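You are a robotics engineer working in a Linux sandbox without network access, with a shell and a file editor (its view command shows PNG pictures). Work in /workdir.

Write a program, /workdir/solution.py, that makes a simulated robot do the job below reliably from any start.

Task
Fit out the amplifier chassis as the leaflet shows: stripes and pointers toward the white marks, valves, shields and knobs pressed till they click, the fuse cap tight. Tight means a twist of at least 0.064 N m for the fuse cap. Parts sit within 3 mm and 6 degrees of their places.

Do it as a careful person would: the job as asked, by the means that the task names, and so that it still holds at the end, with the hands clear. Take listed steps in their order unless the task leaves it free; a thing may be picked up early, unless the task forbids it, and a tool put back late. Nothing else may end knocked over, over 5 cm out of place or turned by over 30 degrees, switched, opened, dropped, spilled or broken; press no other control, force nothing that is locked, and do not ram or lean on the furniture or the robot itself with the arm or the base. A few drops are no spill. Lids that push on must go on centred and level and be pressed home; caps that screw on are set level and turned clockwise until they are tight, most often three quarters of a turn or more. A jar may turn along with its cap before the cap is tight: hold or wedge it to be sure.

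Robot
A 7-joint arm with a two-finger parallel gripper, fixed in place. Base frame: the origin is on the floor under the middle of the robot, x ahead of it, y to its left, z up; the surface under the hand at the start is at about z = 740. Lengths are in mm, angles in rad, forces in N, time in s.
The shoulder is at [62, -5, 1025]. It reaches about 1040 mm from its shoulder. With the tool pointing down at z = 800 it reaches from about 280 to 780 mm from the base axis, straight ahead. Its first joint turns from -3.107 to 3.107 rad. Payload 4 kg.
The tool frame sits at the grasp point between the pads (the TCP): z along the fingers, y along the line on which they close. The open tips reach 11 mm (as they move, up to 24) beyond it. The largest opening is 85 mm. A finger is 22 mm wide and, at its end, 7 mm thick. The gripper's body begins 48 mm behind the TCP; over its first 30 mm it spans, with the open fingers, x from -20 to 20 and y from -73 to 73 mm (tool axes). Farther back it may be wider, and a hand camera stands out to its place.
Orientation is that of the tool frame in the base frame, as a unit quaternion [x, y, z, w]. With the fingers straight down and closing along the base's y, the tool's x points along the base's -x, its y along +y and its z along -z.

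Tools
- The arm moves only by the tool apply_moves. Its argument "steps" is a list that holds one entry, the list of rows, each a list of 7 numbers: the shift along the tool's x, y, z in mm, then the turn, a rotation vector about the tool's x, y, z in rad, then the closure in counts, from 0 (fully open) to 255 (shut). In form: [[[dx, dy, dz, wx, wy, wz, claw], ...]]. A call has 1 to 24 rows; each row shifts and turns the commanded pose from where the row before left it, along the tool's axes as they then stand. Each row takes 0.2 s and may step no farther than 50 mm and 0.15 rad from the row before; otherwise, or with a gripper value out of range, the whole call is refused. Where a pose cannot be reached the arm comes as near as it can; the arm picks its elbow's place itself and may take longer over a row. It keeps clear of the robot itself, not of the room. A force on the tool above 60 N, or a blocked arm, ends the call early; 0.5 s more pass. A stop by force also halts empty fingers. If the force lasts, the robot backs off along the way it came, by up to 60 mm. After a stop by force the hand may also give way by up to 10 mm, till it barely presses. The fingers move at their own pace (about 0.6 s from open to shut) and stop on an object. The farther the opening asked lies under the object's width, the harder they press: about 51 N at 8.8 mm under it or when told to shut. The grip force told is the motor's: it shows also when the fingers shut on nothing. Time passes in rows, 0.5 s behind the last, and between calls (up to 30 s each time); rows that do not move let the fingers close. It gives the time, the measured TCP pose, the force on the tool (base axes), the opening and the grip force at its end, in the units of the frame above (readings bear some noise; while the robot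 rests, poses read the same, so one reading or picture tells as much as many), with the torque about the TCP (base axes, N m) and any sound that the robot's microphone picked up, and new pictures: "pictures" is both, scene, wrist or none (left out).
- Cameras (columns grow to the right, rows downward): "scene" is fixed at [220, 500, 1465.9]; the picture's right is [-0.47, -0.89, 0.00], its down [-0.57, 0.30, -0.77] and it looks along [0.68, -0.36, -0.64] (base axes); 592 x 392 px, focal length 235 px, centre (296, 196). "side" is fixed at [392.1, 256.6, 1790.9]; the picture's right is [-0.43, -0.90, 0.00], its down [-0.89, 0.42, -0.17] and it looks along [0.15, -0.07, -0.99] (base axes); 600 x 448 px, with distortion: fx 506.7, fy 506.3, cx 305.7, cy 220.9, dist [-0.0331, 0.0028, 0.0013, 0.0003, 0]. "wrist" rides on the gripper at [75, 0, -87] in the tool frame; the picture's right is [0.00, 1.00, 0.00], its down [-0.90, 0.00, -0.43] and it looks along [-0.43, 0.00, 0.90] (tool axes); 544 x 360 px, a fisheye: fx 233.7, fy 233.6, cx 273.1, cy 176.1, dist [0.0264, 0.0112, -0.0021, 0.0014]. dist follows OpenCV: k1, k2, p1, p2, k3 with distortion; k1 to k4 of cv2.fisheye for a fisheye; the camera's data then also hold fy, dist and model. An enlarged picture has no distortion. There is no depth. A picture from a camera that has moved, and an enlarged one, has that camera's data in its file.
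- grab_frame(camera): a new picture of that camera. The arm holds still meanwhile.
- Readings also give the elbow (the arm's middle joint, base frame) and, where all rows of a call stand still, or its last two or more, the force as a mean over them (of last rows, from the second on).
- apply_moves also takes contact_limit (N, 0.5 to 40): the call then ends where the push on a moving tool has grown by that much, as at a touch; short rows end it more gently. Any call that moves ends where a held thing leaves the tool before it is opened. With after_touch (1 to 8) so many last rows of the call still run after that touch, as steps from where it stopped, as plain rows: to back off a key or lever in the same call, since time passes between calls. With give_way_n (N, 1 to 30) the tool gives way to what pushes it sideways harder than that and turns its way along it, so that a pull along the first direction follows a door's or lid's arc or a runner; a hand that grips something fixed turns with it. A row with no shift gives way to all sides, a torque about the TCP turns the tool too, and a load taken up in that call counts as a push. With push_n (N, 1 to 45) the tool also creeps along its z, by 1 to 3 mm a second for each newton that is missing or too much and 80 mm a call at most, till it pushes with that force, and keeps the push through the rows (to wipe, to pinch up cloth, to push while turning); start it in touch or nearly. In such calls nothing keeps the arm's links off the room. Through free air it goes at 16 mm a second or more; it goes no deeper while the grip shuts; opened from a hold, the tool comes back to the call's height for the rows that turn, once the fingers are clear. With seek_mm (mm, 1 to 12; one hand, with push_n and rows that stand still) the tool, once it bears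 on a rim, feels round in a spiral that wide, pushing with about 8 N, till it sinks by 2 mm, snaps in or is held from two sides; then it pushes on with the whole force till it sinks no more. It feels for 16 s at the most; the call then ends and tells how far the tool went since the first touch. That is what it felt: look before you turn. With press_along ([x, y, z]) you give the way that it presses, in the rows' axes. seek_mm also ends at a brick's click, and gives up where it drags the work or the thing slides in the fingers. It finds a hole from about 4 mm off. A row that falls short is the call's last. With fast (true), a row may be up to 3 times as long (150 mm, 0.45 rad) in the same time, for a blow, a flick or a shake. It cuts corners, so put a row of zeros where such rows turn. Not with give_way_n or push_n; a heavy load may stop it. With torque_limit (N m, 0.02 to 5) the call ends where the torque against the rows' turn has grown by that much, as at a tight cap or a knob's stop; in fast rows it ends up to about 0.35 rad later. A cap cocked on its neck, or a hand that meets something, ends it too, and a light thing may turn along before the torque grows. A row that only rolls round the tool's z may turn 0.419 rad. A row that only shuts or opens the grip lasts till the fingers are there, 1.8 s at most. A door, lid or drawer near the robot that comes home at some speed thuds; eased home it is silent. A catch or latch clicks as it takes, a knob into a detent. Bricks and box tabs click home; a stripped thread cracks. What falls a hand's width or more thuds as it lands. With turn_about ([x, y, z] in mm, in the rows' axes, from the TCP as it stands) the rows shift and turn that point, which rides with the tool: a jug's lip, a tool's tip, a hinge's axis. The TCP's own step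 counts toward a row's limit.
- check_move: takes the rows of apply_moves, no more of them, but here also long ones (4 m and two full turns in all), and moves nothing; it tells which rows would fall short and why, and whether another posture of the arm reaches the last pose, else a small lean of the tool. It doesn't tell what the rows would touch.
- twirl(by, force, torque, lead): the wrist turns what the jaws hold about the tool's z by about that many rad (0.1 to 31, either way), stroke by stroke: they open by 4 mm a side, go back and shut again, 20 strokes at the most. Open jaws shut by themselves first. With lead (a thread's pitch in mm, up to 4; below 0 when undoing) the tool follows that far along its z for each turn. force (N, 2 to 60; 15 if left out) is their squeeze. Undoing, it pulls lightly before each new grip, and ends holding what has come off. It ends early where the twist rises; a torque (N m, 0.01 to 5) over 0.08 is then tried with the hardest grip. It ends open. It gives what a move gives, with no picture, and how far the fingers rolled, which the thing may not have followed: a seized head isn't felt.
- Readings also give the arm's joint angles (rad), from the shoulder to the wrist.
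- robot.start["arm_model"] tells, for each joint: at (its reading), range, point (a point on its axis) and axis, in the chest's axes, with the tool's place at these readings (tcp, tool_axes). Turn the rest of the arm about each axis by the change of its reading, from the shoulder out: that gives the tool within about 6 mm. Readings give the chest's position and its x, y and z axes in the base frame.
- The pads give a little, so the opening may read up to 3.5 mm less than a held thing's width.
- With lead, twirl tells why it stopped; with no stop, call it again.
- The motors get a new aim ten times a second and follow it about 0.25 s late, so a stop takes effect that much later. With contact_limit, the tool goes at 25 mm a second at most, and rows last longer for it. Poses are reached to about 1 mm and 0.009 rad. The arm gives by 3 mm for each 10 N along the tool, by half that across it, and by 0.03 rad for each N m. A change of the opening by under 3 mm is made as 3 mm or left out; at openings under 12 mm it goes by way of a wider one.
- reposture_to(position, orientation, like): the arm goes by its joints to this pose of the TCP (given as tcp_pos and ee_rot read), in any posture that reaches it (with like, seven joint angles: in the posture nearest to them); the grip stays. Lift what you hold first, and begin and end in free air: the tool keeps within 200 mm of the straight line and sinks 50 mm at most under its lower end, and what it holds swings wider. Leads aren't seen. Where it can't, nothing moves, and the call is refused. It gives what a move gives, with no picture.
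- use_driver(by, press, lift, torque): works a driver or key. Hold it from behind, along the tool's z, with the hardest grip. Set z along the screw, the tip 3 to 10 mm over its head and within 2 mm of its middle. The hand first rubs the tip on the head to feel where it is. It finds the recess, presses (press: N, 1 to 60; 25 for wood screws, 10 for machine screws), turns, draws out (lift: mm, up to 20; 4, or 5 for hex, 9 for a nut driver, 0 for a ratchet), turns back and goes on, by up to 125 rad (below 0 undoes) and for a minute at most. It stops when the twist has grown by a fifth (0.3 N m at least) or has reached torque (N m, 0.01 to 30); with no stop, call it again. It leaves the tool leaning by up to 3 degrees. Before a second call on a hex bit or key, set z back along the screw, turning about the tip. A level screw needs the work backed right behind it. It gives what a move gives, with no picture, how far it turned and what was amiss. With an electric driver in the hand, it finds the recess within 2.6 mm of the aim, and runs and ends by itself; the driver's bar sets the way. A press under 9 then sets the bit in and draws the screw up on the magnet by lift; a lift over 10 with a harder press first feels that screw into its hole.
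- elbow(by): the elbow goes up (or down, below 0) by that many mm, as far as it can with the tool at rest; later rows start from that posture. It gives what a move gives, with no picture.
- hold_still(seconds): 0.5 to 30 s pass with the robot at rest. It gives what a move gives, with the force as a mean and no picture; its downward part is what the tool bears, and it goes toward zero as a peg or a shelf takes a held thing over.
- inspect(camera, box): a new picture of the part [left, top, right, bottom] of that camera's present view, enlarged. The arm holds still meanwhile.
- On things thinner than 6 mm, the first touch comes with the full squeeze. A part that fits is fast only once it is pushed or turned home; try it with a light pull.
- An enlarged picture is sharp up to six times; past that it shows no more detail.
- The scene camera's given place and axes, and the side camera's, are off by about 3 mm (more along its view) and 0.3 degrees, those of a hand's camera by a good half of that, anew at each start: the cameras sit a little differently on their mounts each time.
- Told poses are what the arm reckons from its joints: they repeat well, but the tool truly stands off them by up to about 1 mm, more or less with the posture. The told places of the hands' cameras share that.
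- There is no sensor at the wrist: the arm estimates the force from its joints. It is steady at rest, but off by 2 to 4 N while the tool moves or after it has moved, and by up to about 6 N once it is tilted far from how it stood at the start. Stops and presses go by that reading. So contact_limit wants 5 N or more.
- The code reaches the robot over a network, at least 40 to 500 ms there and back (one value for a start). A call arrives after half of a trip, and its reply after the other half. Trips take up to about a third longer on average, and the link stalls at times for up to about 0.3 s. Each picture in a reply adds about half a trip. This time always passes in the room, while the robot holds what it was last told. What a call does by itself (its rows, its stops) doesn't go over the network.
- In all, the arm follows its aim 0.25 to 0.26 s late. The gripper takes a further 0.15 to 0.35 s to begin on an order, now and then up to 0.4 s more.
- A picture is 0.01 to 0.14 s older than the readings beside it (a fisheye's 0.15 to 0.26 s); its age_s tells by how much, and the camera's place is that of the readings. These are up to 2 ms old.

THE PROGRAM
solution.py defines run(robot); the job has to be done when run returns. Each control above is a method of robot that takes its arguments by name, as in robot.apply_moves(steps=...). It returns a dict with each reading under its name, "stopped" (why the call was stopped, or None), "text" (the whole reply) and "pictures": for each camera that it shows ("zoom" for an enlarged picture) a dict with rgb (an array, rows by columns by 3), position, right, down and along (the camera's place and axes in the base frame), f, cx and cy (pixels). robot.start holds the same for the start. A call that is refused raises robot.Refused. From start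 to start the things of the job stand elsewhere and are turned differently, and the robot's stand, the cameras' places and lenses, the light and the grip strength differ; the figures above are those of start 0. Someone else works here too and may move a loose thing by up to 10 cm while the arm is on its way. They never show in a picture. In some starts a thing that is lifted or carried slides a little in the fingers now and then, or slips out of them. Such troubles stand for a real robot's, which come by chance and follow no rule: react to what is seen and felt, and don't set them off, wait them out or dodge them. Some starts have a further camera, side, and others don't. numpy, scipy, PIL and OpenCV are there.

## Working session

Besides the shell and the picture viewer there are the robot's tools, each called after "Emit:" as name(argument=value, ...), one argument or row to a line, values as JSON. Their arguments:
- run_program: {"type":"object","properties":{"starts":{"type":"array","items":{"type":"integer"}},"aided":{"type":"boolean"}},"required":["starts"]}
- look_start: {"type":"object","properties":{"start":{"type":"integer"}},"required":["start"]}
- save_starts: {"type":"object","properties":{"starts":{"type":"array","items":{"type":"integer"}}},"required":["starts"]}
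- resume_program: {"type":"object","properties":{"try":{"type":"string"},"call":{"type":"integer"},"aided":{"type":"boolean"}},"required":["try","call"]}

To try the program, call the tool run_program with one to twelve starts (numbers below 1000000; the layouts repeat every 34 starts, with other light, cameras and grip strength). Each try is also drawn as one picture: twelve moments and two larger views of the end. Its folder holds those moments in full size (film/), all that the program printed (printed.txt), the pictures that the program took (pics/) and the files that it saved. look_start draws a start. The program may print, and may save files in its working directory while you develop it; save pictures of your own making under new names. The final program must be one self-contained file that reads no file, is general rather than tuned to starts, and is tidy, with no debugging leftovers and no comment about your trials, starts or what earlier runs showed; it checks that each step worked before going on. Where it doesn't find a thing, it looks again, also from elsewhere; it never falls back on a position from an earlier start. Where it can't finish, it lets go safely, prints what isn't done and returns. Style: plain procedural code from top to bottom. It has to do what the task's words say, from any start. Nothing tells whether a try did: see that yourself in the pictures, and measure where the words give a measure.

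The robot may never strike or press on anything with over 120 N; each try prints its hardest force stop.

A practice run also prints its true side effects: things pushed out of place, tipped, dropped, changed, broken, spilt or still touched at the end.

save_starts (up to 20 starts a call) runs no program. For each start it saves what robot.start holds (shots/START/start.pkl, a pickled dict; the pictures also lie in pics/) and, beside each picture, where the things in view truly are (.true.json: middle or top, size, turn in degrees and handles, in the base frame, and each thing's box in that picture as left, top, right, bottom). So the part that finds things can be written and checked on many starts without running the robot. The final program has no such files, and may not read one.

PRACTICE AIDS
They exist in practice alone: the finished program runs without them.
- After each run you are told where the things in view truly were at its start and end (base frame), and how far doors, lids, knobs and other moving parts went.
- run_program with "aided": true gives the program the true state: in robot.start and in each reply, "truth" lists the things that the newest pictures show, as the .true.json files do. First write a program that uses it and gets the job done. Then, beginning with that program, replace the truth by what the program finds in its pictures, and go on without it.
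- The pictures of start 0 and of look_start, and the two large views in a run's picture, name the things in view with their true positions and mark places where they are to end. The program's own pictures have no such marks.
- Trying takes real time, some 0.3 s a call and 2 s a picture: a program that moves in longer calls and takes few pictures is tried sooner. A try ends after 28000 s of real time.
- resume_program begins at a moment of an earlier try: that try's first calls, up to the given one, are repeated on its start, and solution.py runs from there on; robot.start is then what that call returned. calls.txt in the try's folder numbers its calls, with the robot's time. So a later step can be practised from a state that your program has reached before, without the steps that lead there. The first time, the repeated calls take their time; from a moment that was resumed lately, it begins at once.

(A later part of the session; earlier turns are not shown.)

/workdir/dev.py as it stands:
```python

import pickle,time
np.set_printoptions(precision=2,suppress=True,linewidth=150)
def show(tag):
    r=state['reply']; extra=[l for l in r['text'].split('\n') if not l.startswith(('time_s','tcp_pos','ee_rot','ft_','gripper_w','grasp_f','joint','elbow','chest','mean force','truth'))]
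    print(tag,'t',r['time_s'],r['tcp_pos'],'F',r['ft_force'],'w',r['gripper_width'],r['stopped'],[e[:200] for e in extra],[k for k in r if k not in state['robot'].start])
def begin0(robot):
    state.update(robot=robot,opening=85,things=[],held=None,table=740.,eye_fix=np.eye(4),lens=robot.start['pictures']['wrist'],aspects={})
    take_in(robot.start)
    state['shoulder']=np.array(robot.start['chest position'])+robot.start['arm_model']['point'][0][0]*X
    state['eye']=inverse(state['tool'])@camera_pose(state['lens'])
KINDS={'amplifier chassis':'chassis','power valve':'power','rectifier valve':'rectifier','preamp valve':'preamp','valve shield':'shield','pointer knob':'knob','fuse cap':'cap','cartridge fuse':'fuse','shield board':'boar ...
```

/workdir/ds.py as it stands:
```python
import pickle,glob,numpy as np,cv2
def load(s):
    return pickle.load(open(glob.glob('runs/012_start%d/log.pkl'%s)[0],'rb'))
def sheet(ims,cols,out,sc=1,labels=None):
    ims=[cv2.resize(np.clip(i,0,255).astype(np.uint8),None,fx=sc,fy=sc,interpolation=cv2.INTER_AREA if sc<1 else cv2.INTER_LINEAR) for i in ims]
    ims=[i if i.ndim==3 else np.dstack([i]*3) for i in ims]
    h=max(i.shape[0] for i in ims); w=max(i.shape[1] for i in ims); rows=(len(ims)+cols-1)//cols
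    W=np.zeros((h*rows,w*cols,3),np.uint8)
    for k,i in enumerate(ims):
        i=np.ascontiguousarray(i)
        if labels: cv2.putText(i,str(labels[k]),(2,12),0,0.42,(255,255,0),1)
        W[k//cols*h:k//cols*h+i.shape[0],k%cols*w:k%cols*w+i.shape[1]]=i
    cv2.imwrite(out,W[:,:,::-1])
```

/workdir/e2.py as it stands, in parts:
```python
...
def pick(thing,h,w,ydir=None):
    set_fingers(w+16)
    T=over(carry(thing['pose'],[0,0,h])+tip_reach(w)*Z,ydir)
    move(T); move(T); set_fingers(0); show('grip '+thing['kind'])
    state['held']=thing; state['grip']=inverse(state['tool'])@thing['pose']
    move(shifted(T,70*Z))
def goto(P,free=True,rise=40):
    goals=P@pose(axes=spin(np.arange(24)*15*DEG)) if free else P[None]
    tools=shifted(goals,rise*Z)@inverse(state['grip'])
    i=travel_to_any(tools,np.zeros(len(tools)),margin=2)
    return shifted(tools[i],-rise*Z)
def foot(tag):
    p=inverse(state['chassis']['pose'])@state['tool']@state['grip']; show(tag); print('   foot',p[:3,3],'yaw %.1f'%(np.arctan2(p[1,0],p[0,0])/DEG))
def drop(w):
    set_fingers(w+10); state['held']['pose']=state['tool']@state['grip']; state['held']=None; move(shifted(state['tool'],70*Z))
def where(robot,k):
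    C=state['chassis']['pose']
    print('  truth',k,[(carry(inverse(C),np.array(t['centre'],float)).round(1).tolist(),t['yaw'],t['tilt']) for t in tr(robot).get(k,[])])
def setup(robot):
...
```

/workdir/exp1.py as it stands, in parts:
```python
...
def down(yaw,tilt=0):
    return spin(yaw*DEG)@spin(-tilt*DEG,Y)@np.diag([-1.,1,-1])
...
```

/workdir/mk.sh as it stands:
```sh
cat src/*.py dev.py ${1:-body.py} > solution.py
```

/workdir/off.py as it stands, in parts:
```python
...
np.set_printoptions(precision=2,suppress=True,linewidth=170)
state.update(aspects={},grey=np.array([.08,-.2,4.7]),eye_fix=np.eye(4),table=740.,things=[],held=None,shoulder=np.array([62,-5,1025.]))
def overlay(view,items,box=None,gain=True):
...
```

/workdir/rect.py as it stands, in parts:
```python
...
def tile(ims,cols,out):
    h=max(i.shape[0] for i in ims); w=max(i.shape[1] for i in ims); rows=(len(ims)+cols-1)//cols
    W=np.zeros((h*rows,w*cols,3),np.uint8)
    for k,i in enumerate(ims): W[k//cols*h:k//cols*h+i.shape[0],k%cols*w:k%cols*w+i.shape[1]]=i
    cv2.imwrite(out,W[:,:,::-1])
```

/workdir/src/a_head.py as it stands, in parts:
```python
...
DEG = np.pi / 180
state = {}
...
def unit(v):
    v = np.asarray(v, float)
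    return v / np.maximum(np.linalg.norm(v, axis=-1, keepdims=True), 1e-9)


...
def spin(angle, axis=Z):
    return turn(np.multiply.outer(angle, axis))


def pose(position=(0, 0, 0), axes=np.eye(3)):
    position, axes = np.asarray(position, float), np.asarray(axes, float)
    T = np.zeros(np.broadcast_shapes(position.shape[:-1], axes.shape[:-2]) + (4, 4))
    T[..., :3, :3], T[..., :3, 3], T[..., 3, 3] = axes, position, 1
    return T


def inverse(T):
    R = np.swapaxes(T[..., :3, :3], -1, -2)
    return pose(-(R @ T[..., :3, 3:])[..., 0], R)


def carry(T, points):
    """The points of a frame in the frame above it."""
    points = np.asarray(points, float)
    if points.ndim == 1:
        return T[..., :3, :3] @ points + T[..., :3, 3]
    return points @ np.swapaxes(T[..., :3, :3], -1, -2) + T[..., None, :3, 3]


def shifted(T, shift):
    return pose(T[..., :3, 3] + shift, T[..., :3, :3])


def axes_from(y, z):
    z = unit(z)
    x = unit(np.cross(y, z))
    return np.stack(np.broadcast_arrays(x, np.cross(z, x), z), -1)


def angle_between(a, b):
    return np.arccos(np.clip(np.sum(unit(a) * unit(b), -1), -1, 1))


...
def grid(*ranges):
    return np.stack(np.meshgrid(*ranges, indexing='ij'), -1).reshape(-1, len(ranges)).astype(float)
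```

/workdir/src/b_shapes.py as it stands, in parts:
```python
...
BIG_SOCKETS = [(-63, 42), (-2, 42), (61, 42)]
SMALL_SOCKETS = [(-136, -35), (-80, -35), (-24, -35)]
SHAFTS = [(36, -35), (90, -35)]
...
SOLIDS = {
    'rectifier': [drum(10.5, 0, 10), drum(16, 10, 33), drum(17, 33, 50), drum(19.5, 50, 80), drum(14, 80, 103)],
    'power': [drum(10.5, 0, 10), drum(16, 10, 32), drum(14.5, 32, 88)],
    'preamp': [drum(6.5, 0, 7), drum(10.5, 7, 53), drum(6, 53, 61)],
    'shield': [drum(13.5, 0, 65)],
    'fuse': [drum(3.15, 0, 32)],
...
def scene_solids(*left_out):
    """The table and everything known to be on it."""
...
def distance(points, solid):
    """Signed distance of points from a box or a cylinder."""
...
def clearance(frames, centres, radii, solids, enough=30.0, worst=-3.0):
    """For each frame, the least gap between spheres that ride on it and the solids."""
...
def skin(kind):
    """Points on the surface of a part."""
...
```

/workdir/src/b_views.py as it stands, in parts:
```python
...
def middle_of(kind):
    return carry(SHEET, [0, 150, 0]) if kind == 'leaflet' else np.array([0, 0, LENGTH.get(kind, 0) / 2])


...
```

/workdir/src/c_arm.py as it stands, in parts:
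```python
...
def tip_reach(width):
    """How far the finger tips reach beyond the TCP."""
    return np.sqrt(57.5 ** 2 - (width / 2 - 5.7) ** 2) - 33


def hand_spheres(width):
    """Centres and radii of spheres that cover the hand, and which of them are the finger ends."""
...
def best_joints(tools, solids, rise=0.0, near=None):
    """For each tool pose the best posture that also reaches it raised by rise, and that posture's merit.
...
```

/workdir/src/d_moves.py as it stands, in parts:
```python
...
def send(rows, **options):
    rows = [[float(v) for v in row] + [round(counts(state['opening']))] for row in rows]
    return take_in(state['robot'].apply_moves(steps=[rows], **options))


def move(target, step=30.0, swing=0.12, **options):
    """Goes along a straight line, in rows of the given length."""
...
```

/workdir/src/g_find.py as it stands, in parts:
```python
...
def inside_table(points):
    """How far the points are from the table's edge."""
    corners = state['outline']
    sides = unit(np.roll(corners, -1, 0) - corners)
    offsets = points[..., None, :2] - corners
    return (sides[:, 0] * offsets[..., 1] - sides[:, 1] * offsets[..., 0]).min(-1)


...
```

Emit:
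run_program(
  starts=[17],
  aided=true,
)

```text
start 17: the program crashed; ended at 16 s after 6 calls; force stops 0; side effects: none; picture: runs/013_start17/film.png
truly, at the start (base frame, mm): amplifier chassis middle [588.0, 98.0, 789.0], turned -96.0 degrees; power valve middle [610.0, 342.0, 793.0], turned -90.0 degrees; power valve middle [678.0, 408.0, 793.0], turned -90.0 degrees; rectifier valve middle [678.0, 342.0, 800.0], turned -90.0 degrees; preamp valve middle [610.0, 408.0, 783.0], turned -90.0 degrees; valve shield middle [500.0, -361.0, 754.0], turned -123.0 degrees; preamp valve middle [542.0, 408.0, 783.0], turned -90.0 degrees; valve shield middle [695.0, -218.0, 780.0], turned -90.0 degrees; preamp valve middle [542.0, 342.0, 783.0], turned -90.0 degrees; valve shield middle [539.0, -324.0, 754.0], turned -144.0 degrees; pointer knob middle [654.0, -159.0, 758.0], turned -21.0 degrees; pointer knob middle [605.0, -150.0, 758.0], turned -105.0 degrees; fuse cap middle [561.0, -171.0, 757.0], turned 12.0 degrees; shield board middle [610.0, -185.0, 749.0], turned -90.0 degrees
truly, at the end (base frame, mm): amplifier chassis middle [588.0, 98.0, 789.0], turned -96.0 degrees; cartridge fuse middle [530.0, -152.0, 764.0], turned -90.0 degrees; power valve middle [610.0, 342.0, 793.0], turned -90.0 degrees; power valve middle [678.0, 408.0, 793.0], turned -90.0 degrees; rectifier valve middle [678.0, 342.0, 800.0], turned -90.0 degrees; preamp valve middle [610.0, 408.0, 783.0], turned -90.0 degrees; valve shield middle [500.0, -361.0, 754.0], turned -123.0 degrees; preamp valve middle [542.0, 408.0, 783.0], turned -90.0 degrees; valve shield middle [695.0, -218.0, 780.0], turned -90.0 degrees; preamp valve middle [542.0, 342.0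, 783.0], turned -90.0 degrees; valve shield middle [539.0, -324.0, 754.0], turned -144.0 degrees; pointer knob middle [654.0, -159.0, 758.0], turned -21.0 degrees; pointer knob middle [605.0, -150.0, 758.0], turned -105.0 degrees; fuse cap middle [561.0, -171.0, 757.0], turned 12.0 degrees; valve rack middle [610.0, 375.0, 750.0], turned -90.0 degrees; amplifier leaflet middle [853.0, 225.0, 873.0], turned -91.0 degrees
cal 3 [0.65 0.63 0.06] [588.  98. 786.] [587.41  99.21 786.88]
Traceback (most recent call last):
  File "solution.py", line 1046, in run
    p=min(th['power'],key=lambda t:np.hypot(*t['pose'][:2,3])); p['pose']=pose(p['pose'][:3,3],th['rack'][0]['pose'][:3,:3])
                                                                                               ~~^^^^^^^^
KeyError: 'rack'
```

```bash
cd /workdir; sed -i "s/; p\['pose'\]=pose(p\['pose'\]\[:3,3\],th\['rack'\]\[0\]\['pose'\]\[:3,:3\])//" e2.py; sh mk.sh e2.py
```

```text
(no output)
```

Emit:
run_program(
  starts=[17],
  aided=true,
)

```text
start 17: the program crashed; ended at 361 s after 130 calls; force stops 0; side effects: none; picture: runs/014_start17/film.png
truly, at the start (base frame, mm): amplifier chassis middle [588.0, 98.0, 789.0], turned -96.0 degrees; power valve middle [610.0, 342.0, 793.0], turned -90.0 degrees; power valve middle [678.0, 408.0, 793.0], turned -90.0 degrees; rectifier valve middle [678.0, 342.0, 800.0], turned -90.0 degrees; preamp valve middle [610.0, 408.0, 783.0], turned -90.0 degrees; valve shield middle [500.0, -361.0, 754.0], turned -123.0 degrees; preamp valve middle [542.0, 408.0, 783.0], turned -90.0 degrees; valve shield middle [695.0, -218.0, 780.0], turned -90.0 degrees; preamp valve middle [542.0, 342.0, 783.0], turned -90.0 degrees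; valve shield middle [539.0, -324.0, 754.0], turned -144.0 degrees; pointer knob middle [654.0, -159.0, 758.0], turned -21.0 degrees; pointer knob middle [605.0, -150.0, 758.0], turned -105.0 degrees; fuse cap middle [561.0, -171.0, 757.0], turned 12.0 degrees; shield board middle [610.0, -185.0, 749.0], turned -90.0 degrees
truly, at the end (base frame, mm): amplifier chassis middle [588.0, 98.0, 789.0], turned -96.0 degrees; power valve middle [637.0, 156.0, 831.0], turned -96.0 degrees; power valve middle [678.0, 408.0, 793.0], turned -90.0 degrees; rectifier valve middle [678.0, 342.0, 800.0], turned -90.0 degrees; preamp valve middle [568.0, 237.0, 818.0], turned -97.0 degrees; valve shield middle [500.0, -361.0, 754.0], turned -123.0 degrees; preamp valve middle [542.0, 408.0, 783.0], turned -90.0 degrees; valve shield middle [568.0, 237.0, 820.0], turned -54.0 degrees; preamp valve middle [445.0, 175.0, 770.0], turned -97.0 degrees; valve shield middle [539.0, -324.0, 754.0], turned -144.0 degrees; pointer knob middle [546.0, 66.0, 799.0], turned -96.0 degrees; pointer knob middle [540.0, 13.0, 799.0], turned -89.0 degrees; fuse cap middle [538.0, -40.0, 813.0], turned 38.0 degrees; valve rack middle [610.0, 375.0, 750.0], turned -90.0 degrees; amplifier leaflet middle [853.0, 225.0, 873.0], turned -91.0 degrees; shield board middle [615.0, -193.0, 749.0], turned -91.0 degrees
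truth knob [([37.6, -37.6, 12.0], -96.0, 0), ([250.5, 48.3, -29.0], -107.0, 0)]
grip knob t 315.1 [608.1, -151.5, 784.6] F [-1.7, 1.1, -0.3] w 10.4 None [] ['mean force', "joints allow a turn about the tool's z of"]
hover t 322.8 [542.8, 11.0, 844.0] F [-3.0, 0.4, -0.7] w 10.4 None [] ["joints allow a turn about the tool's z of"]
   foot [ 92.   -34.88  19.64] yaw 10.3
seek t 329.6 [539.3, 12.9, 825.8] F [-3.2, 1.0, 4.5] w 10.4 stopped in row 1: it sank and bears again, or is held from two sides; the commanded pose is now the measured one ['the tool went since the first touch: [-3.4, 2.0, -10.8]', 'stopped in row 1: it sank and bears again, or is held from two sides; the commanded pose is now the measured one'] ['mean force', "joints allow a turn about the tool's z of", 'the tool went since the first touch', 'stopped in row 1']
   foot [ 90.72 -38.01   1.44] yaw 9.9
  truth knob [([37.6, -37.6, 12.0], -96.0, 0), ([90.9, -37.8, 12.0], -89.0, 0)]
grip preamp t 342.6 [541.6, 341.3, 808.8] F [0.5, 0.4, 0.6] w 20.9 None [] ['mean force', "joints allow a turn about the tool's z of"]
table t 352.1 [444.7, 174.8, 795.7] F [-2.2, 0.9, 0.7] w 20.9 stopped in row 5: the force on the tool changed by as much as was asked; the commanded pose now lies on the row's line, as far along as the tool got ["stopped in row 5: the force on the tool changed by as much as was asked; the commanded pose now lies on the row's line, as far along as the tool got"] ["joints allow a turn about the tool's z of", 'stopped in row 5']
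   foot [ -60.   -150.22  -47.54] yaw -0.3
  truth preamp [([-134.8, -34.5, 31.0], -97.0, 1), ([-301.9, -79.2, -4.0], -90.0, 0), ([-59.6, -150.0, -16.9], -97.0, 0)]
Traceback (most recent call last):
  File "solution.py", line 1070, in run
    p=th[k][-1]; pick(p,h,w); T=goto(at(xy,-42)); move(T); move(shifted(T,-10*Z),step=2,contact_limit=6); foot('table'); drop(w); robot.hold_still(seconds=3); where(robot,k)
                 ~~~~^^^^^^^
  File "solution.py", line 1013, in pick
    move(T); move(T); set_fingers(0); show('grip '+thing['kind'])
    ~~~~^^^
  File "solution.py", line 491, in move
    way = target[:3, 3] - start[:3, 3]
          ~~~~~~~~~~~~~~^~~~~~~~~~~~~~
ValueError: operands could not be broadcast together with shapes (1,4,4) (3,)
```

```bash
cd /workdir; sed -e "s/\[\?'mean force'.*//; s/\[\"joints allow.*//; s/; the commanded pose [^[]*//g; s/'stopped in row.*//; s/\"stopped in row.*//" runs/014_start17/printed.txt | cut -c1-260 | head -52
```

```text
cal 3 [ 0.57  0.69 -0.06] [588.  98. 786.] [587.54  99.24 786.98]
grip power t 28.7 [609.8, 341.9, 828.6] F [-1.2, 0.4, 2.5] w 28.4 None [] 
hover t 36.7 [636.2, 156.0, 882.9] F [0.0, -0.4, 2.7] w 28.4 None [] 
   foot [-61.9   42.31  16.3 ] yaw 12.0
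seek12 t 44.4 [636.2, 156.1, 866.8] F [-2.1, -0.2, 2.2] w 28.4 stopped in row 1: it sank and bears again, or is held from two sides['the tool went since the first touch: [-0.8, 0.4, -5.3]', 'heard: snap', 
   foot [-61.53  42.47   0.2 ] yaw 11.9
turn t 45.6 [636.7, 156.4, 866.7] F [-8.6, -1.3, 19.3] w 28.0 None [] 
   foot [-61.99  42.83   0.1 ] yaw 7.6
turn t 46.8 [636.7, 156.3, 866.6] F [-10.7, -2.0, 21.7] w 28.0 None [] 
   foot [-62.28  43.14  -0.  ] yaw 3.9
turn t 48.0 [636.7, 156.5, 866.4] F [-11.1, -2.1, 24.9] w 28.0 None [] 
   foot [-62.23  43.08  -0.2 ] yaw 0.1
  truth power [([-61.8, 42.9, 44.0], -95.0, 0), ([-316.8, 56.0, 6.0], -90.0, 0)]
grip preamp t 62.1 [609.9, 407.5, 808.6] F [-1.6, 0.1, -0.1] w 20.4 None [] 
hover t 69.8 [566.9, 235.0, 854.4] F [-3.2, 0.3, -0.2] w 20.4 None [] 
   foot [-133.03  -35.67   11.32] yaw -0.1
seek t 76.1 [567.9, 236.6, 842.0] F [-2.8, 1.5, 2.6] w 20.4 stopped in row 1: it sank and bears again, or is held from two sides['the tool went since the first touch: [0.5, 1.3, -5.6]', 'heard: snap', 
   foot [-134.27  -35.06   -1.08] yaw -0.1
  truth preamp [([-134.8, -34.5, 31.0], -97.0, 0), ([-301.9, -79.2, -4.0], -90.0, 0), ([-236.3, -71.9, -4.0], -90.0, 0)]
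grip shield t 89.8 [695.2, -217.4, 811.7] F [-1.4, 2.2, -0.2] w 26.7 None [] 
shield down t 100.2 [567.3, 237.5, 866.8] F [-1.6, 1.2, 2.2] w 26.7 None [] 
   foot [-134.66  -35.08   15.62] yaw 45.0
seek t 118.6 [566.7, 237.1, 850.2] F [-1.3, -3.5, 8.9] w 26.7 None ['the tool went since the first touch: [-1.4, -0.3, -0.5]'] 
   foot [-133.92  -34.77   -0.97] yaw 43.3
  truth shield [([467.1, -36.5, -32.9], -123.0, 90), ([-134.8, -34.5, 33.0], -54.0, 0), ([426.0, -1.8, -32.9], -144.0, 90)]
{'name': 'cartridge fuse', 'centre': [530.0, -152.0, 764.0], 'size': [6.0, 6.0, 32.0], 'yaw': -90.0, 'tilt': 0, 'foot_top_z': [748.0, 780.0]} [ 530. -152.  764.]
grip fuse t 135.0 [531.5, -151.8, 796.0] F [-2.3, 0.5, -0.3] w 6.4 None [] 
hover t 139.5 [539.2, -39.7, 859.2] F [-2.0, -0.5, 1.3] w 6.4 None [] 
   foot [143.69 -34.2   24.24] yaw 104.6
seek t 158.3 [538.2, -40.9, 834.5] F [3.0, 6.4, 7.5] w 6.4 None ['the tool went since the first touch: [-0.7, -1.0, 0.0]'] 
   foot [144.69 -34.37  -0.48] yaw 105.7
  truth fuse [([144.8, -33.8, 15.0], -80.0, 0)]
grip cap t 169.1 [564.3, -170.9, 782.4] F [0.0, 1.6, 14.4] w 18.8 None [] 
hover t 173.5 [539.9, -38.7, 854.3] F [-3.4, 1.1, 0.3] w 18.8 None [] 
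   foot [143.39 -35.24  32.94] yaw 120.4
seek t 185.4 [538.1, -40.0, 840.9] F [-1.9, -1.1, 2.6] w 18.3 stopped in row 1: it sank and bears again, or is held from two sides['the tool went since the first touch: [-2.1, -1.6, -3.2]', 
   foot [144.96 -36.69  19.52] yaw 119.7
  truth cap [([143.8, -33.9, 29.0], 30.0, 0)]
twirl t 243.3 [538.3, -39.7, 839.3] F [-2.3, 0.0, -0.8] w 28.4 None ['fingers rolled: 12.008', 'strokes: 5'] 
   foot [145.84 -34.88  17.88] yaw 151.9
  truth cap [([143.8, -33.9, 26.0], 67.0, 0)]
twirl t 256.3 [538.3, -39.8, 839.2] F [-0.5, 0.4, 0.5] w 28.4 the twist at the wrist rose to the torque asked for ['fingers rolled: 0.367', 'strokes: 2', 'stopped: the twist at the wrist rose to the torque asked for'] 
   foot [144.55 -35.94  17.77] yaw 122.7
  truth cap [([143.8, -33.9, 26.0], 38.0, 0)]
grip knob t 268.9 [656.1, -156.3, 784.8] F [-2.6, 2.3, 2.3] w 10.4 None [] 
hover t 288.0 [549.1, 65.7, 843.4] F [-1.4, -0.3, 0.0] w 10.4 None [] 
   foot [ 36.38 -34.44  18.84] yaw 0.0
seek t 296.0 [554.0, 65.8, 825.9] F [-2.2, 0.1, 3.6] w 10.4 stopped in row 1: it sank and bears again, or is held from two sides['the tool went since the first touch: [4.9, -0.1, -10.9]', 
   foot [ 35.64 -30.27   1.34] yaw 0.0
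  truth knob [([37.6, -37.6, 12.0], -96.0, 0), ([250.5, 48.3, -29.0], -107.0, 0)]
grip knob t 315.1 [608.1, -151.5, 784.6] F [-1.7, 1.1, -0.3] w 10.4 None [] 
hover t 322.8 [542.8, 11.0, 844.0] F [-3.0, 0.4, -0.7] w 10.4 None [] 
```

View /workdir/runs/014_start17/film.png

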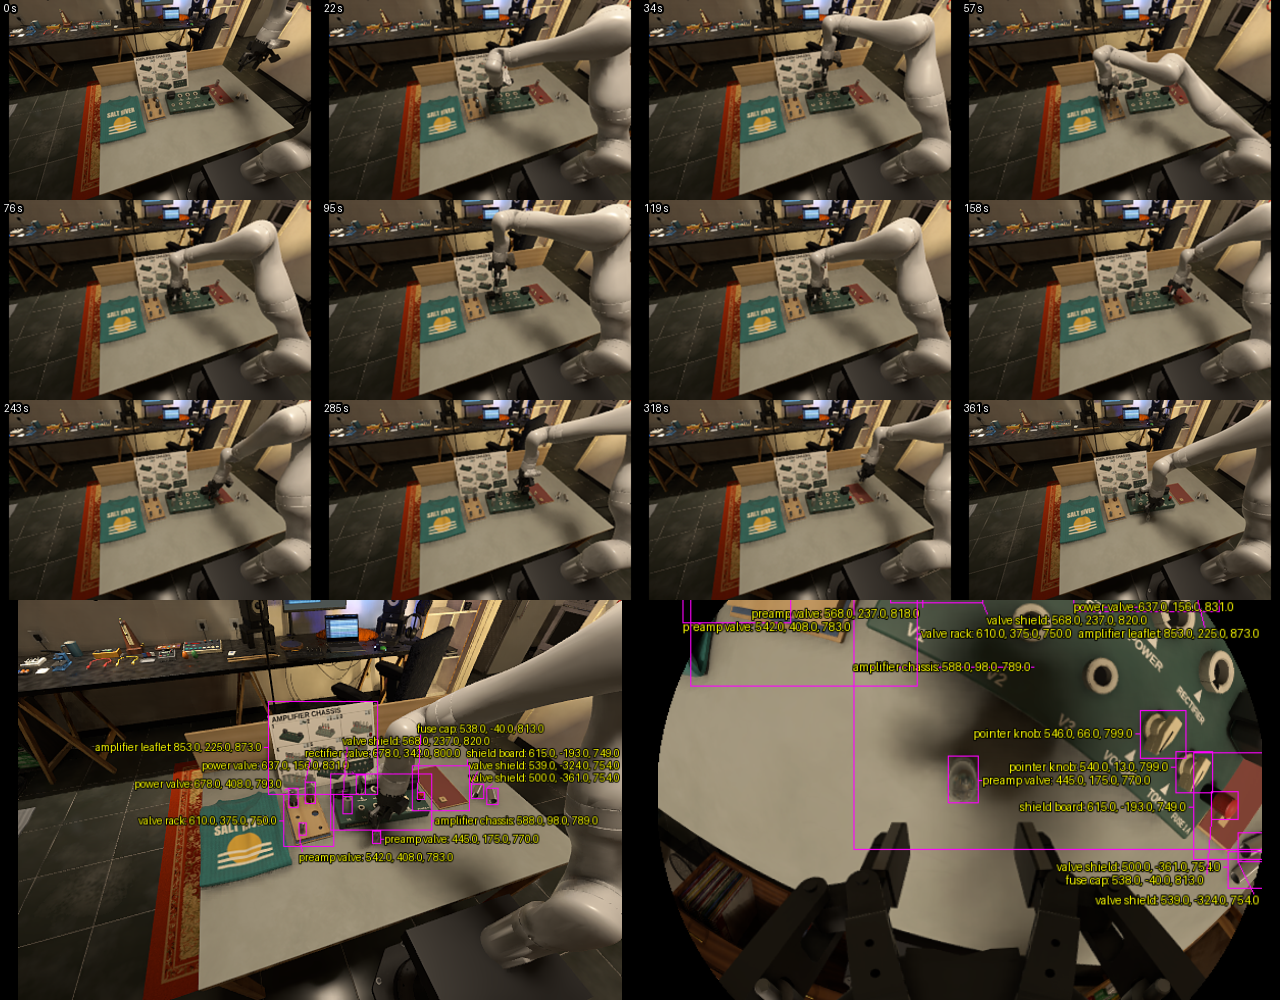

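```bash
cd /workdir; python3 - <<'E'
s=open('dev.py').read()
a=s.index('def show'); b=s.index('def begin0')
s=s[:a]+'''def show(tag):
    r=state['reply']
    print(tag,'t',r['time_s'],r['tcp_pos'],'F',r['ft_force'],'w',r['gripper_width'],(r['stopped'] or '')[:60],r.get('heard',''),r.get('the tool went since the first touch',''))
'''+s[b:]
open('dev.py','w').write(s)
s=open('e2.py').read()
s=s[:s.index('def run')]
open('e_lib.py','w').write(s)
open('e3.py','w').write(s+'''
def ramp(n=8,d=2.5):
    for i in range(n):
        send([[0,0,d,0,0,0],[0]*6]); foot(' ramp')
        if state['reply'].get('heard') or state['reply']['ft_force'][2]>46: break
def run(robot):
    th=setup(robot); C=state['chassis']['pose']
    at=lambda xy,z,dx=0,yaw=0:C@pose([xy[0]+dx,xy[1],z],spin(yaw*DEG))
    for i,p in enumerate(th['knob']):
        pick(p,13,9,p['pose'][:3,0]); T=goto(at(SHAFTS[i],19,1,20*i),False); move(T); foot('hover')
        send([[0]*6],push_n=20,seek_mm=4); foot('seek')
        if i: ramp()
        else: send([[0]*6]*10,push_n=42); foot('push')
        where(robot,'knob')
        move(shifted(state['tool'],3*Z)); foot('pull'); send([[0,0,0,0,0,.1]]*2); foot('turn'); print(state['reply']['ft_torque']); where(robot,'knob')
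        drop(9); where(robot,'knob')
    p=th['preamp'][0]; pick(p,32,21); T=goto(at(SMALL_SOCKETS[0],12,1)); move(T); foot('hover')
    move(shifted(T,-14*Z),step=2,contact_limit=6); foot('touch'); ramp(); drop(21); where(robot,'preamp')
    p=[t for t in th['shield'] if t['tilt']==0][0]; pick(p,40,27); T=goto(at(SMALL_SOCKETS[0],66,1)); move(T)
    move(shifted(T,-70*Z),step=5,contact_limit=7); foot('shield down'); ramp()
    drop(27); where(robot,'shield')
    for i,p in enumerate(th['power']):
        pick(p,55,29); T=goto(at(BIG_SOCKETS[i],16,1,12+13*i),False); move(T); foot('hover')
        send([[0]*6],push_n=35,seek_mm=4); foot('seek'); where(robot,'power'); drop(29); where(robot,'power')
    p=th['rectifier'][0]; pick(p,66,38); T=goto(at((0,-160),-40)); move(T); move(shifted(T,-10*Z),step=2,contact_limit=6); foot('table'); drop(38); robot.hold_still(seconds=3); where(robot,'rectifier')
''')
E
sh mk.sh e3.py
```

```text
(no output)
```

Emit:
run_program(
  starts=[17],
  aided=true,
)

```text
start 17: the program crashed; ended at 208 s after 108 calls; force stops 0; side effects: none; picture: runs/015_start17/film.png
truly, at the start (base frame, mm): amplifier chassis middle [588.0, 98.0, 789.0], turned -96.0 degrees; power valve middle [610.0, 342.0, 793.0], turned -90.0 degrees; power valve middle [678.0, 408.0, 793.0], turned -90.0 degrees; rectifier valve middle [678.0, 342.0, 800.0], turned -90.0 degrees; preamp valve middle [610.0, 408.0, 783.0], turned -90.0 degrees; valve shield middle [500.0, -361.0, 754.0], turned -123.0 degrees; preamp valve middle [542.0, 408.0, 783.0], turned -90.0 degrees; valve shield middle [695.0, -218.0, 780.0], turned -90.0 degrees; preamp valve middle [542.0, 342.0, 783.0], turned -90.0 degrees; valve shield middle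 [539.0, -324.0, 754.0], turned -144.0 degrees; pointer knob middle [654.0, -159.0, 758.0], turned -21.0 degrees; pointer knob middle [605.0, -150.0, 758.0], turned -105.0 degrees; fuse cap middle [561.0, -171.0, 757.0], turned 12.0 degrees; shield board middle [610.0, -185.0, 749.0], turned -90.0 degrees
truly, at the end (base frame, mm): amplifier chassis middle [588.0, 98.0, 789.0], turned -96.0 degrees; power valve middle [637.0, 156.0, 831.0], turned -95.0 degrees; power valve middle [678.0, 408.0, 793.0], turned -90.0 degrees; rectifier valve middle [678.0, 342.0, 800.0], turned -90.0 degrees; preamp valve middle [568.0, 237.0, 818.0], turned -96.0 degrees; valve shield middle [500.0, -361.0, 754.0], turned -123.0 degrees; preamp valve middle [542.0, 408.0, 783.0], turned -90.0 degrees; valve shield middle [568.0, 237.0, 819.0], turned -51.0 degrees; preamp valve middle [542.0, 342.0, 783.0], turned -90.0 degrees; valve shield middle [539.0, -324.0, 754.0], turned -144.0 degrees; pointer knob middle [546.0, 66.0, 798.0], turned -96.0 degrees; pointer knob middle [540.0, 12.0, 799.0], turned -87.0 degrees; fuse cap middle [561.0, -171.0, 757.0], turned 12.0 degrees; amplifier leaflet middle [853.0, 225.0, 873.0], turned -91.0 degrees; valve rack middle [610.0, 375.0, 750.0], turned -90.0 degrees; shield board middle [610.0, -185.0, 749.0], turned -90.0 degrees
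 145.4 [567.6, 237.5, 845.6] F [-4.0, -2.0, 13.9] w 20.4   
   foot [-135.06  -34.88    3.12] yaw -0.0
 ramp t 146.6 [567.8, 237.2, 841.8] F [-3.4, -1.1, 12.6] w 20.4  snap 
   foot [-134.79  -34.64   -0.68] yaw -0.0
  truth preamp [([-134.9, -34.7, 31.4], -96.0, 0), ([-302.0, -79.5, -3.6], -90.0, 0), ([-236.4, -72.2, -3.6], -90.0, 0)]
grip shield t 161.1 [695.0, -217.6, 812.1] F [-1.3, 0.5, -2.5] w 26.5   
shield down t 171.0 [567.6, 237.5, 851.1] F [-1.9, -0.9, 2.1] w 26.5 stopped in row 14: the force on the tool changed by as much   
   foot [-135.1   -34.65   -0.08] yaw 45.0
 ramp t 172.2 [567.6, 237.5, 851.0] F [-2.5, -1.1, 4.7] w 26.5   
   foot [-135.1   -34.65   -0.18] yaw 45.0
 ramp t 173.4 [567.7, 237.6, 850.9] F [-4.0, -1.8, 9.6] w 26.5   
   foot [-135.21  -34.56   -0.28] yaw 45.0
 ramp t 174.6 [567.8, 237.7, 850.9] F [-5.1, -2.1, 12.7] w 26.5   
   foot [-135.32  -34.47   -0.28] yaw 45.0
 ramp t 175.8 [568.1, 238.0, 850.7] F [-6.0, -2.7, 17.2] w 26.5   
   foot [-135.65  -34.21   -0.48] yaw 45.0
 ramp t 177.1 [567.2, 237.4, 850.0] F [-7.7, -4.1, 19.0] w 26.5  snap 
   foot [-135.36  -35.08   -1.18] yaw 45.0
  truth shield [([466.9, -36.2, -32.6], -123.0, 90), ([-134.9, -34.7, 32.4], -51.0, 0), ([425.8, -1.5, -32.6], -144.0, 90)]
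grip power t 190.1 [610.0, 341.3, 827.3] F [-0.4, -0.9, -0.5] w 28.4   
hover t 198.0 [636.2, 155.0, 879.9] F [-1.2, 0.8, 0.8] w 27.6   
   foot [-62.11  42.1   15.  ] yaw 11.9
seek t 202.6 [637.2, 155.8, 865.1] F [-4.5, 0.1, 1.9] w 27.6 stopped in row 1: it sank and bears again, or is held from t snap [1.0, 0.7, -9.1]
   foot [-62.34  42.51   0.19] yaw 10.8
  truth power [([-62.1, 42.8, 44.4], -95.0, 1), ([-317.1, 55.7, 6.4], -90.0, 0)]
  truth power [([-62.1, 42.8, 44.4], -95.0, 1), ([-317.1, 55.7, 6.4], -90.0, 0)]
Traceback (most recent call last):
  File "solution.py", line 1065, in run
    pick(p,55,29); T=goto(at(BIG_SOCKETS[i],16,1,12+13*i),False); move(T); foot('hover')
    ~~~~^^^^^^^^^
  File "solution.py", line 1013, in pick
    move(T); move(T); set_fingers(0); show('grip '+thing['kind'])
    ~~~~^^^
  File "solution.py", line 491, in move
    way = target[:3, 3] - start[:3, 3]
          ~~~~~~~~~~~~~~^~~~~~~~~~~~~~
ValueError: operands could not be broadcast together with shapes (1,4,4) (3,)
```

```bash
cd /workdir; head -42 runs/015_start17/printed.txt | cut -c1-170
```

```text
cal 3 [0.52 0.47 0.37] [588.  98. 786.] [587.58  99.05 786.6 ]
grip knob t 27.8 [654.9, -156.0, 784.9] F [-0.9, 0.8, 1.2] w 10.4   
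hover t 47.8 [548.5, 67.0, 842.8] F [-0.6, -0.6, 0.9] w 10.4   
   foot [ 36.45 -34.97  18.51] yaw 0.1
seek t 57.7 [550.0, 67.0, 826.2] F [-0.3, -0.1, 1.8] w 10.4 stopped in row 1: it sank and bears again, or is held from t  [1.0, -0.1, 0.1]
   foot [ 36.26 -34.47   1.92] yaw 0.1
push t 60.5 [550.3, 67.0, 824.4] F [-12.1, -2.3, 42.7] w 10.4  snap 
   foot [ 36.29 -33.94   0.12] yaw 0.1
  truth knob [([37.4, -37.7, 11.4], -96.0, 1), ([245.6, 44.8, -28.6], -105.0, 0)]
pull t 62.1 [550.2, 67.0, 824.4] F [-10.5, -2.0, 36.7] w 10.4   
   foot [ 36.3  -33.97   0.11] yaw 0.1
turn t 63.5 [550.9, 67.2, 824.4] F [-11.2, -2.8, 35.8] w 11.6   
   foot [ 36.   -33.33   0.11] yaw -9.5
[-0.08, 0.14, 1.1]
  truth knob [([37.4, -37.7, 11.4], -97.0, 0), ([245.6, 44.8, -28.6], -105.0, 0)]
  truth knob [([37.4, -37.7, 11.4], -96.0, 0), ([245.6, 44.8, -28.6], -105.0, 0)]
grip knob t 84.1 [608.2, -151.2, 785.1] F [-1.3, -0.3, -0.3] w 10.4   
hover t 91.6 [542.8, 12.2, 844.2] F [-1.3, 1.8, -1.0] w 10.4   
   foot [ 90.97 -35.18  19.71] yaw 20.3
seek t 101.3 [544.4, 12.6, 826.1] F [-2.8, 0.7, 3.0] w 10.4 stopped in row 1: it sank and bears again, or is held from t  [1.0, 0.0, 0.1]
   foot [ 90.77 -34.57   1.63] yaw 20.2
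 ramp t 102.5 [544.8, 13.0, 826.0] F [-4.1, 0.5, 7.5] w 10.4   
   foot [ 90.3  -34.07   1.53] yaw 20.3
 ramp t 103.8 [544.7, 13.0, 826.0] F [-5.3, 0.4, 11.4] w 10.4   
   foot [ 90.31 -34.17   1.53] yaw 20.3
 ramp t 105.0 [544.7, 13.0, 825.9] F [-7.0, 0.1, 17.2] w 10.4   
   foot [ 90.31 -34.17   1.43] yaw 20.3
 ramp t 106.3 [544.7, 13.0, 825.9] F [-8.2, 0.3, 20.9] w 10.4   
   foot [ 90.23 -34.18   1.43] yaw 20.3
 ramp t 107.5 [544.7, 13.0, 825.8] F [-9.9, 0.3, 26.5] w 10.4   
   foot [ 90.29 -34.09   1.32] yaw 20.3
 ramp t 108.7 [544.7, 13.0, 825.7] F [-11.0, 0.0, 30.0] w 10.4   
   foot [ 90.29 -34.09   1.22] yaw 20.3
 ramp t 110.0 [544.8, 13.0, 825.6] F [-12.0, 0.2, 33.9] w 10.4   
   foot [ 90.28 -33.99   1.12] yaw 20.3
 ramp t 111.2 [544.9, 12.8, 825.4] F [-13.7, 0.1, 39.6] w 10.4   
   foot [ 90.47 -33.87   0.92] yaw 20.3
  truth knob [([37.4, -37.7, 11.4], -96.0, 0), ([92.8, -37.5, 12.4], -76.0, 0)]
pull t 112.7 [544.9, 12.8, 825.4] F [-12.2, 0.3, 34.2] w 10.4   
   foot [ 90.47 -33.87   0.92] yaw 20.3
turn t 114.0 [544.9, 12.7, 825.4] F [-10.9, 0.9, 31.5] w 10.4   
   foot [ 90.36 -33.84   0.92] yaw 9.1
```

```bash
cd /workdir
cat > src/h_plan.py <<'E'


# ---------------------------------------------------------------- choosing grasps

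# lines on a part along which the pads can bear: both ends, the way they close, the width there, and a preference
HOLDS = {
    'rectifier': [((0, 0, 58), (0, 0, 75), X, 38.4, 0), ((0, 0, 11), (0, 0, 32), X, 31.4, 0)],
    'power': [((0, 0, 35), (0, 0, 77), X, 28.6, 0), ((0, 0, 11), (0, 0, 32), X, 31.4, -0.2)],
    'preamp': [((0, 0, 9), (0, 0, 49), X, 20.8, 0), ((-4, 0, 30.5), (4, 0, 30.5), Z, 61, -1.5)],
    'shield': [((0, 0, 0), (0, 0, 64), X, 27.4, 0), ((-10, 0, 32.5), (10, 0, 32.5), Z, 65, -0.7)],
    'fuse': [((0, 0, 0), (0, 0, 32), X, 6.3, 0)],
    'cap': [((0, 0, 0), (0, 0, 17), X, 18.3, 0), ((-7, 0, 9), (7, 0, 9), Z, 18, -0.5)],
    'knob': [((0, -3.8, 17), (0, 11.9, 17), X, 9.4, 1.0), ((0, 0, 4), (0, 0, 12.5), X, 15.6, 0),
             ((0, -3.35, 12.5), (0, -3.35, 20), Y, 30.5, -0.2), ((0, 0, 0), (0, 0, 3.1), X, 21, -0.6),
             ((0, -4, 10), (0, 9, 10), Z, 20, -0.3)],
}
ROLLS = spin(np.arange(24) * 15 * DEG)
BACK_OFF = 55.0


def hold_options(kind, a, b, across, width):
    """Tool poses (in the part's frame) that put the pads on a line, and how firmly each holds."""
    a, b = np.array(a, float), np.array(b, float)
    length, along, tip = np.linalg.norm(b - a), unit(b - a), tip_reach(width)
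    normal = np.cross(across, along)
    leans = np.arange(0, 360 if kind == 'knob' else 181, 15) * DEG
    lean, flip, bite, slide = grid(leans, (1, -1), (2.5, 4.5, 7.5, 11, 16), np.arange(-16, length + 16)).T
    inward = np.where(np.sin(lean) < -0.01, -1, 1)[:, None] * normal
    axes = axes_from(flip[:, None] * across, np.sin(lean)[:, None] * normal - np.cos(lean)[:, None] * along)
    tools = pose(a + slide[:, None] * along + (bite - 11 * abs(np.cos(lean)))[:, None] * inward - tip * axes[:, :, 2], axes)
    stations = np.arange(0.25, length, 0.5)
    local = carry(inverse(tools), a + stations[:, None] * along)
    touch = (abs(local[..., 0]) < 10.5) & (local[..., 2] < tip - 0.5) & (local[..., 2] > tip - 35)
    contact = touch.sum(1) / 2
    centres, radii, is_end = hand_spheres(width + 3)
    good = np.flatnonzero((contact >= min(9, 0.8 * length)) & ((abs(np.sin(lean)) > 0.1) | (bite == 11)))
    good = good[clearance(tools[good], centres, radii + 2.5 * ~is_end, SOLIDS[kind]) > 0.3]
    firm = np.minimum(contact, 24) / 20 + np.minimum(bite, 9) / 8
    leading = np.where(np.cos(lean) > -0.01, np.argmax(touch, 1), np.argmax(touch[:, ::-1], 1)) / 2
    bucket = np.c_[lean, flip, bite, (leading + 0.1) // max(length / 4, 2.5)]
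    good = good[np.argsort(-firm[good] + 0.001 * abs(slide[good] - length / 2), kind='stable')]
    good = good[np.unique(bucket[good], axis=0, return_index=True)[1]]
    return tools[good], firm[good]


def grasps(kind):
    """All the grasps of a kind of part, in rows that differ by a roll about its axis: tool poses, holds, widths and worth."""
    if kind not in state['grasps']:
        options = [hold_options(kind, *hold[:4]) for hold in HOLDS[kind]]
        tools = pose(axes=ROLLS[:1 if kind == 'knob' else None, None]) @ np.concatenate([T for T, _ in options])
        hold = np.concatenate([np.full(len(T), i) for i, (T, _) in enumerate(options)])
        width, liking = np.array([entry[3:] for entry in HOLDS[kind]])[hold].T
        state['grasps'][kind] = dict(tool=tools, hold=hold, width=width, worth=np.concatenate([f for _, f in options]) + liking)
    return state['grasps'][kind]


def hand_room(tools, width, solids):
    """The least gap around the hand at these poses and on its way to them."""
    centres, radii, is_end = hand_spheres(width)
    behind = np.vstack([(centres - back * Z)[is_end | (centres[:, 0] > 40)] for back in (20, 45)])
    sizes = radii + 3.0 * ~is_end
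    return clearance(tools, np.vstack([centres, behind]), np.r_[sizes, np.tile(sizes[is_end | (centres[:, 0] > 40)], 2)],
                     solids, 6.0, 0.0)


def grasp_merit(kind, place, solids, rise, wanted=True):
    """For each grasp of a part at that place, how good it is there: 0 at best, -inf where the hand or the arm can't be."""
    table = grasps(kind)
    tools = place @ table['tool']
    merit = np.where((tools[..., 2, 2] < 0.1) & wanted, 0.0, -np.inf)
    for width in np.unique(table['width']):
        for spare, weight in ((0, 0.15), (5, 0.15), (12, 0.06)):
            some = np.isfinite(merit) & (table['width'] == width)
            gaps = hand_room(tools[some], min(width + spare, 85), solids)
            merit[some] += np.where((gaps > 0.8) | (spare > 5), weight * (np.maximum(gaps, -3) - 6), -np.inf)
    some = np.isfinite(merit)
    merit[some] += best_joints(tools[some], solids, rise)[1]
    return merit


def variants(kind, place, merit, free):
    """The place and the grasps' merit there, for each roll about the part's axis if that is free."""
    if not free or kind == 'knob':
        return [(place, merit)]
    return [(place @ pose(axes=roll), np.roll(merit, -k, 0)) for k, roll in enumerate(ROLLS)]


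def seat_options(kind, seat, solids):
    merit = grasp_merit(kind, seat, solids, ENTRY[kind] + 30)
    merit -= angle_between(-grasps(kind)['tool'][..., :3, 2], Z) * (0.9 if kind in ('knob', 'cap', 'fuse') else 0.5)
    return variants(kind, seat, merit, kind not in KEYED)


def free_spots(near, count):
    """Bare places on the table, within easy reach, where a part can be put down."""
    points = state['bare']
    room = np.min([distance(points + 5 * Z, solid) for solid in scene_solids()[1:]], 0)
    room = np.minimum(room, inside_table(points) - 20)
    cost = (np.linalg.norm(points - near, axis=1) + 4 * np.maximum(abs(np.linalg.norm((points - state['shoulder'])[:, :2], axis=1) - 490) - 70, 0)
            + 8 * np.maximum(130 - room, 0))
    spots = []
    while len(spots) < count and np.isfinite(cost).any():
        spots.append(points[np.argmin(cost)])
        cost[np.linalg.norm(points - spots[-1], axis=1) < 130] = np.inf
    return spots


def resting_options(kind, spot, solids):
    """The ways a part can be put down at a spot: its pose and each grasp's merit there."""
    yaws = ROLLS[::2]
    ways = [(R, 0) for R in (yaws if kind == 'knob' else yaws[:1])] * (kind != 'fuse')
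    ways += [(R @ spin(side * LYING[kind], Y), -0.7) for R in yaws for side in ((1, -1) if kind == 'knob' else (1,))]
    options = []
    for R, liking in ways:
        place = pose(spot - (skin(kind) @ R.T)[:, 2].min() * Z - R @ middle_of(kind) * (1, 1, 0), R)
        options += variants(kind, place, grasp_merit(kind, place, solids, 50) + liking, True)
    return options


def best_move(start, options, bonus=0):
    """The best grasp that suits both the start and one of the options: merit, grasp and place."""
    merits = np.array([(start + merit).max() for _, merit in options]) + bonus
    place, merit = options[np.argmax(merits)]
    return merits.max(), np.unravel_index(np.argmax(start + merit), start.shape), place


def plan_move(part, seats, direct):
    """How to grasp the part and where to take it, as (merit, grasp, place, seat); the seat is None on the way to one."""
    kind, solids = part['kind'], scene_solids(part)
    worth = grasps(kind)['worth'] - 1.5 * part.get('failed', 0)
    start = grasp_merit(kind, part['pose'], solids, 50) + worth
    if not np.isfinite(start).any():
        return None
    ends = [seat_options(kind, seat_pose(seat), solids) for seat in seats]
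    if direct:
        moves = [(*best_move(start, options), seat) for options, seat in zip(ends, seats)]
        best = max(moves, key=lambda entry: entry[0])
        return best if np.isfinite(best[0]) else None
    onward = np.max([merit for options in ends for _, merit in options], 0)
    rests = [option for spot in free_spots(part['pose'][:3, 3], 2) for option in resting_options(kind, spot, solids)]
    for _ in range(3):
        bonus = np.array([(merit + onward + grasps(kind)['worth']).max() for _, merit in rests])
        best = best_move(start, rests, bonus)
        if np.isfinite(best[0]):
            return (*best, None)
        onward = np.max([merit + extra for (_, merit), extra in zip(rests, bonus)], 0)
    return None


def seat_pose(seat):
    return state['chassis']['pose'] @ pose([*seat['at'], {'fuse': 2, 'cap': 20}.get(seat['kind'], 0)])


KEYED = ('rectifier', 'power', 'knob')
ENTRY = dict(rectifier=12, power=12, preamp=8, shield=61, fuse=18, cap=11, knob=14)
LYING = dict(rectifier=87 * DEG, power=91.5 * DEG, preamp=90 * DEG, shield=90 * DEG, fuse=90 * DEG, cap=90 * DEG, knob=102 * DEG)
E
sed -i 's/state.update(aspects={},/state.update(aspects={},grasps={},/' off.py
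cat > t6.py <<'E'
exec(open('/workdir/off.py').read())
for k in HOLDS:
    t=time.time(); g=grasps(k); print(k,g['tool'].shape,np.bincount(g['hold']),'%.1fs'%(time.time()-t))
F={**pickle.load(open('tmp/f1.pkl','rb')),**pickle.load(open('tmp/f2.pkl','rb'))}
print(F[68].keys(), [(type(p),) for p in F[68]['parts']][:1], F[68]['parts'][:1] if isinstance(F[68]['parts'],list) else list(F[68]['parts'].items())[:1])
E
export OMP_NUM_THREADS=1 OPENBLAS_NUM_THREADS=1; python3 t6.py; cat t2.py
```

```text
rectifier (24, 338, 4, 4) [172 166] 0.2s
power (24, 524, 4, 4) [284 240] 0.2s
preamp (24, 462, 4, 4) [360 102] 0.2s
shield (24, 628, 4, 4) [358 270] 0.1s
fuse (24, 270, 4, 4) [270] 0.0s
cap (24, 360, 4, 4) [180 180] 0.0s
knob (1, 982, 4, 4) [ 90 116 200 224 352] 0.4s
dict_keys(['eye_fix', 'things', 'parts']) [(<class 'tuple'>,)] [(('power', (617.0, 375.0, 755.0)), array([[ -0.02,   0.08,   1.  , 572.65],
       [  0.33,   0.94,  -0.06, 379.14],
       [ -0.94,   0.33,  -0.05, 756.91],
       [  0.  ,   0.  ,   0.  ,   1.  ]]))]
exec(open('/workdir/off.py').read())
out={}
for s in map(int,sys.argv[2:]):
    state['eye_fix']=np.eye(4)
    L=load(s); th=truth_things(L)
    V=views_of(L,lambda t:t[0]=='chassis'); cover(V,[]); T0=th['chassis']['pose']
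    calibrate(th['chassis'],V)
    print(s,'chassis',(inverse(T0)@th['chassis']['pose'])[:3,3],'eye',state['eye_fix'][:3,3])
    for k in('rack','board'):
        V=views_of(L,lambda t:t[0]==k); cover(V,solids_of(th['chassis'])+solids_of(th['leaflet'])[:1])
        T0=th[k]['pose']; th[k]['pose']=refine(k,T0[None],V,[3,2,2,1.4,1,1,.7,.7],freedom_of(5,(0,0,.03)))[0]
        print('   ',k,(inverse(T0)@th[k]['pose'])[:3,3],np.array(agreement(k,th[k]['pose'][None],V,.7)).T[0])
    rec=dict(eye_fix=state['eye_fix'],things=th,parts={})
    for (k,c),t in L['truth'].items():
        V=views_of(L,lambda t:t[:2]==(k,c))
        if len(V)<2: continue
        t0=time.time()
        cover(V,sum([solids_of(th[n]) for n in('chassis','rack','board')],[]))
        R=bearings(k,(30 if k=='knob' else 15)*DEG)
        seeds=(pose(np.array(c)+grid(*[(-2,2)]*3)[:,None],R)@pose(-middle_of(k))).reshape(-1,4,4)
        P=sift(k,seeds,V,2.0,.4,100,freedom_of(4,.2))
        e,cc,vis=agreement(k,P,V,.4)
        T=P[0]; rec['parts'][(k,c)]=T
        print('   ',k,'tilt',t['tilt'],round(np.degrees(np.arccos(T[2,2]))),'d',carry(T,middle_of(k))-c,'e',e[:3],'vis %.1f t %.1f'%(vis[0],time.time()-t0))
    out[s]=rec
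pickle.dump(out,open(sys.argv[1],'wb'))
```

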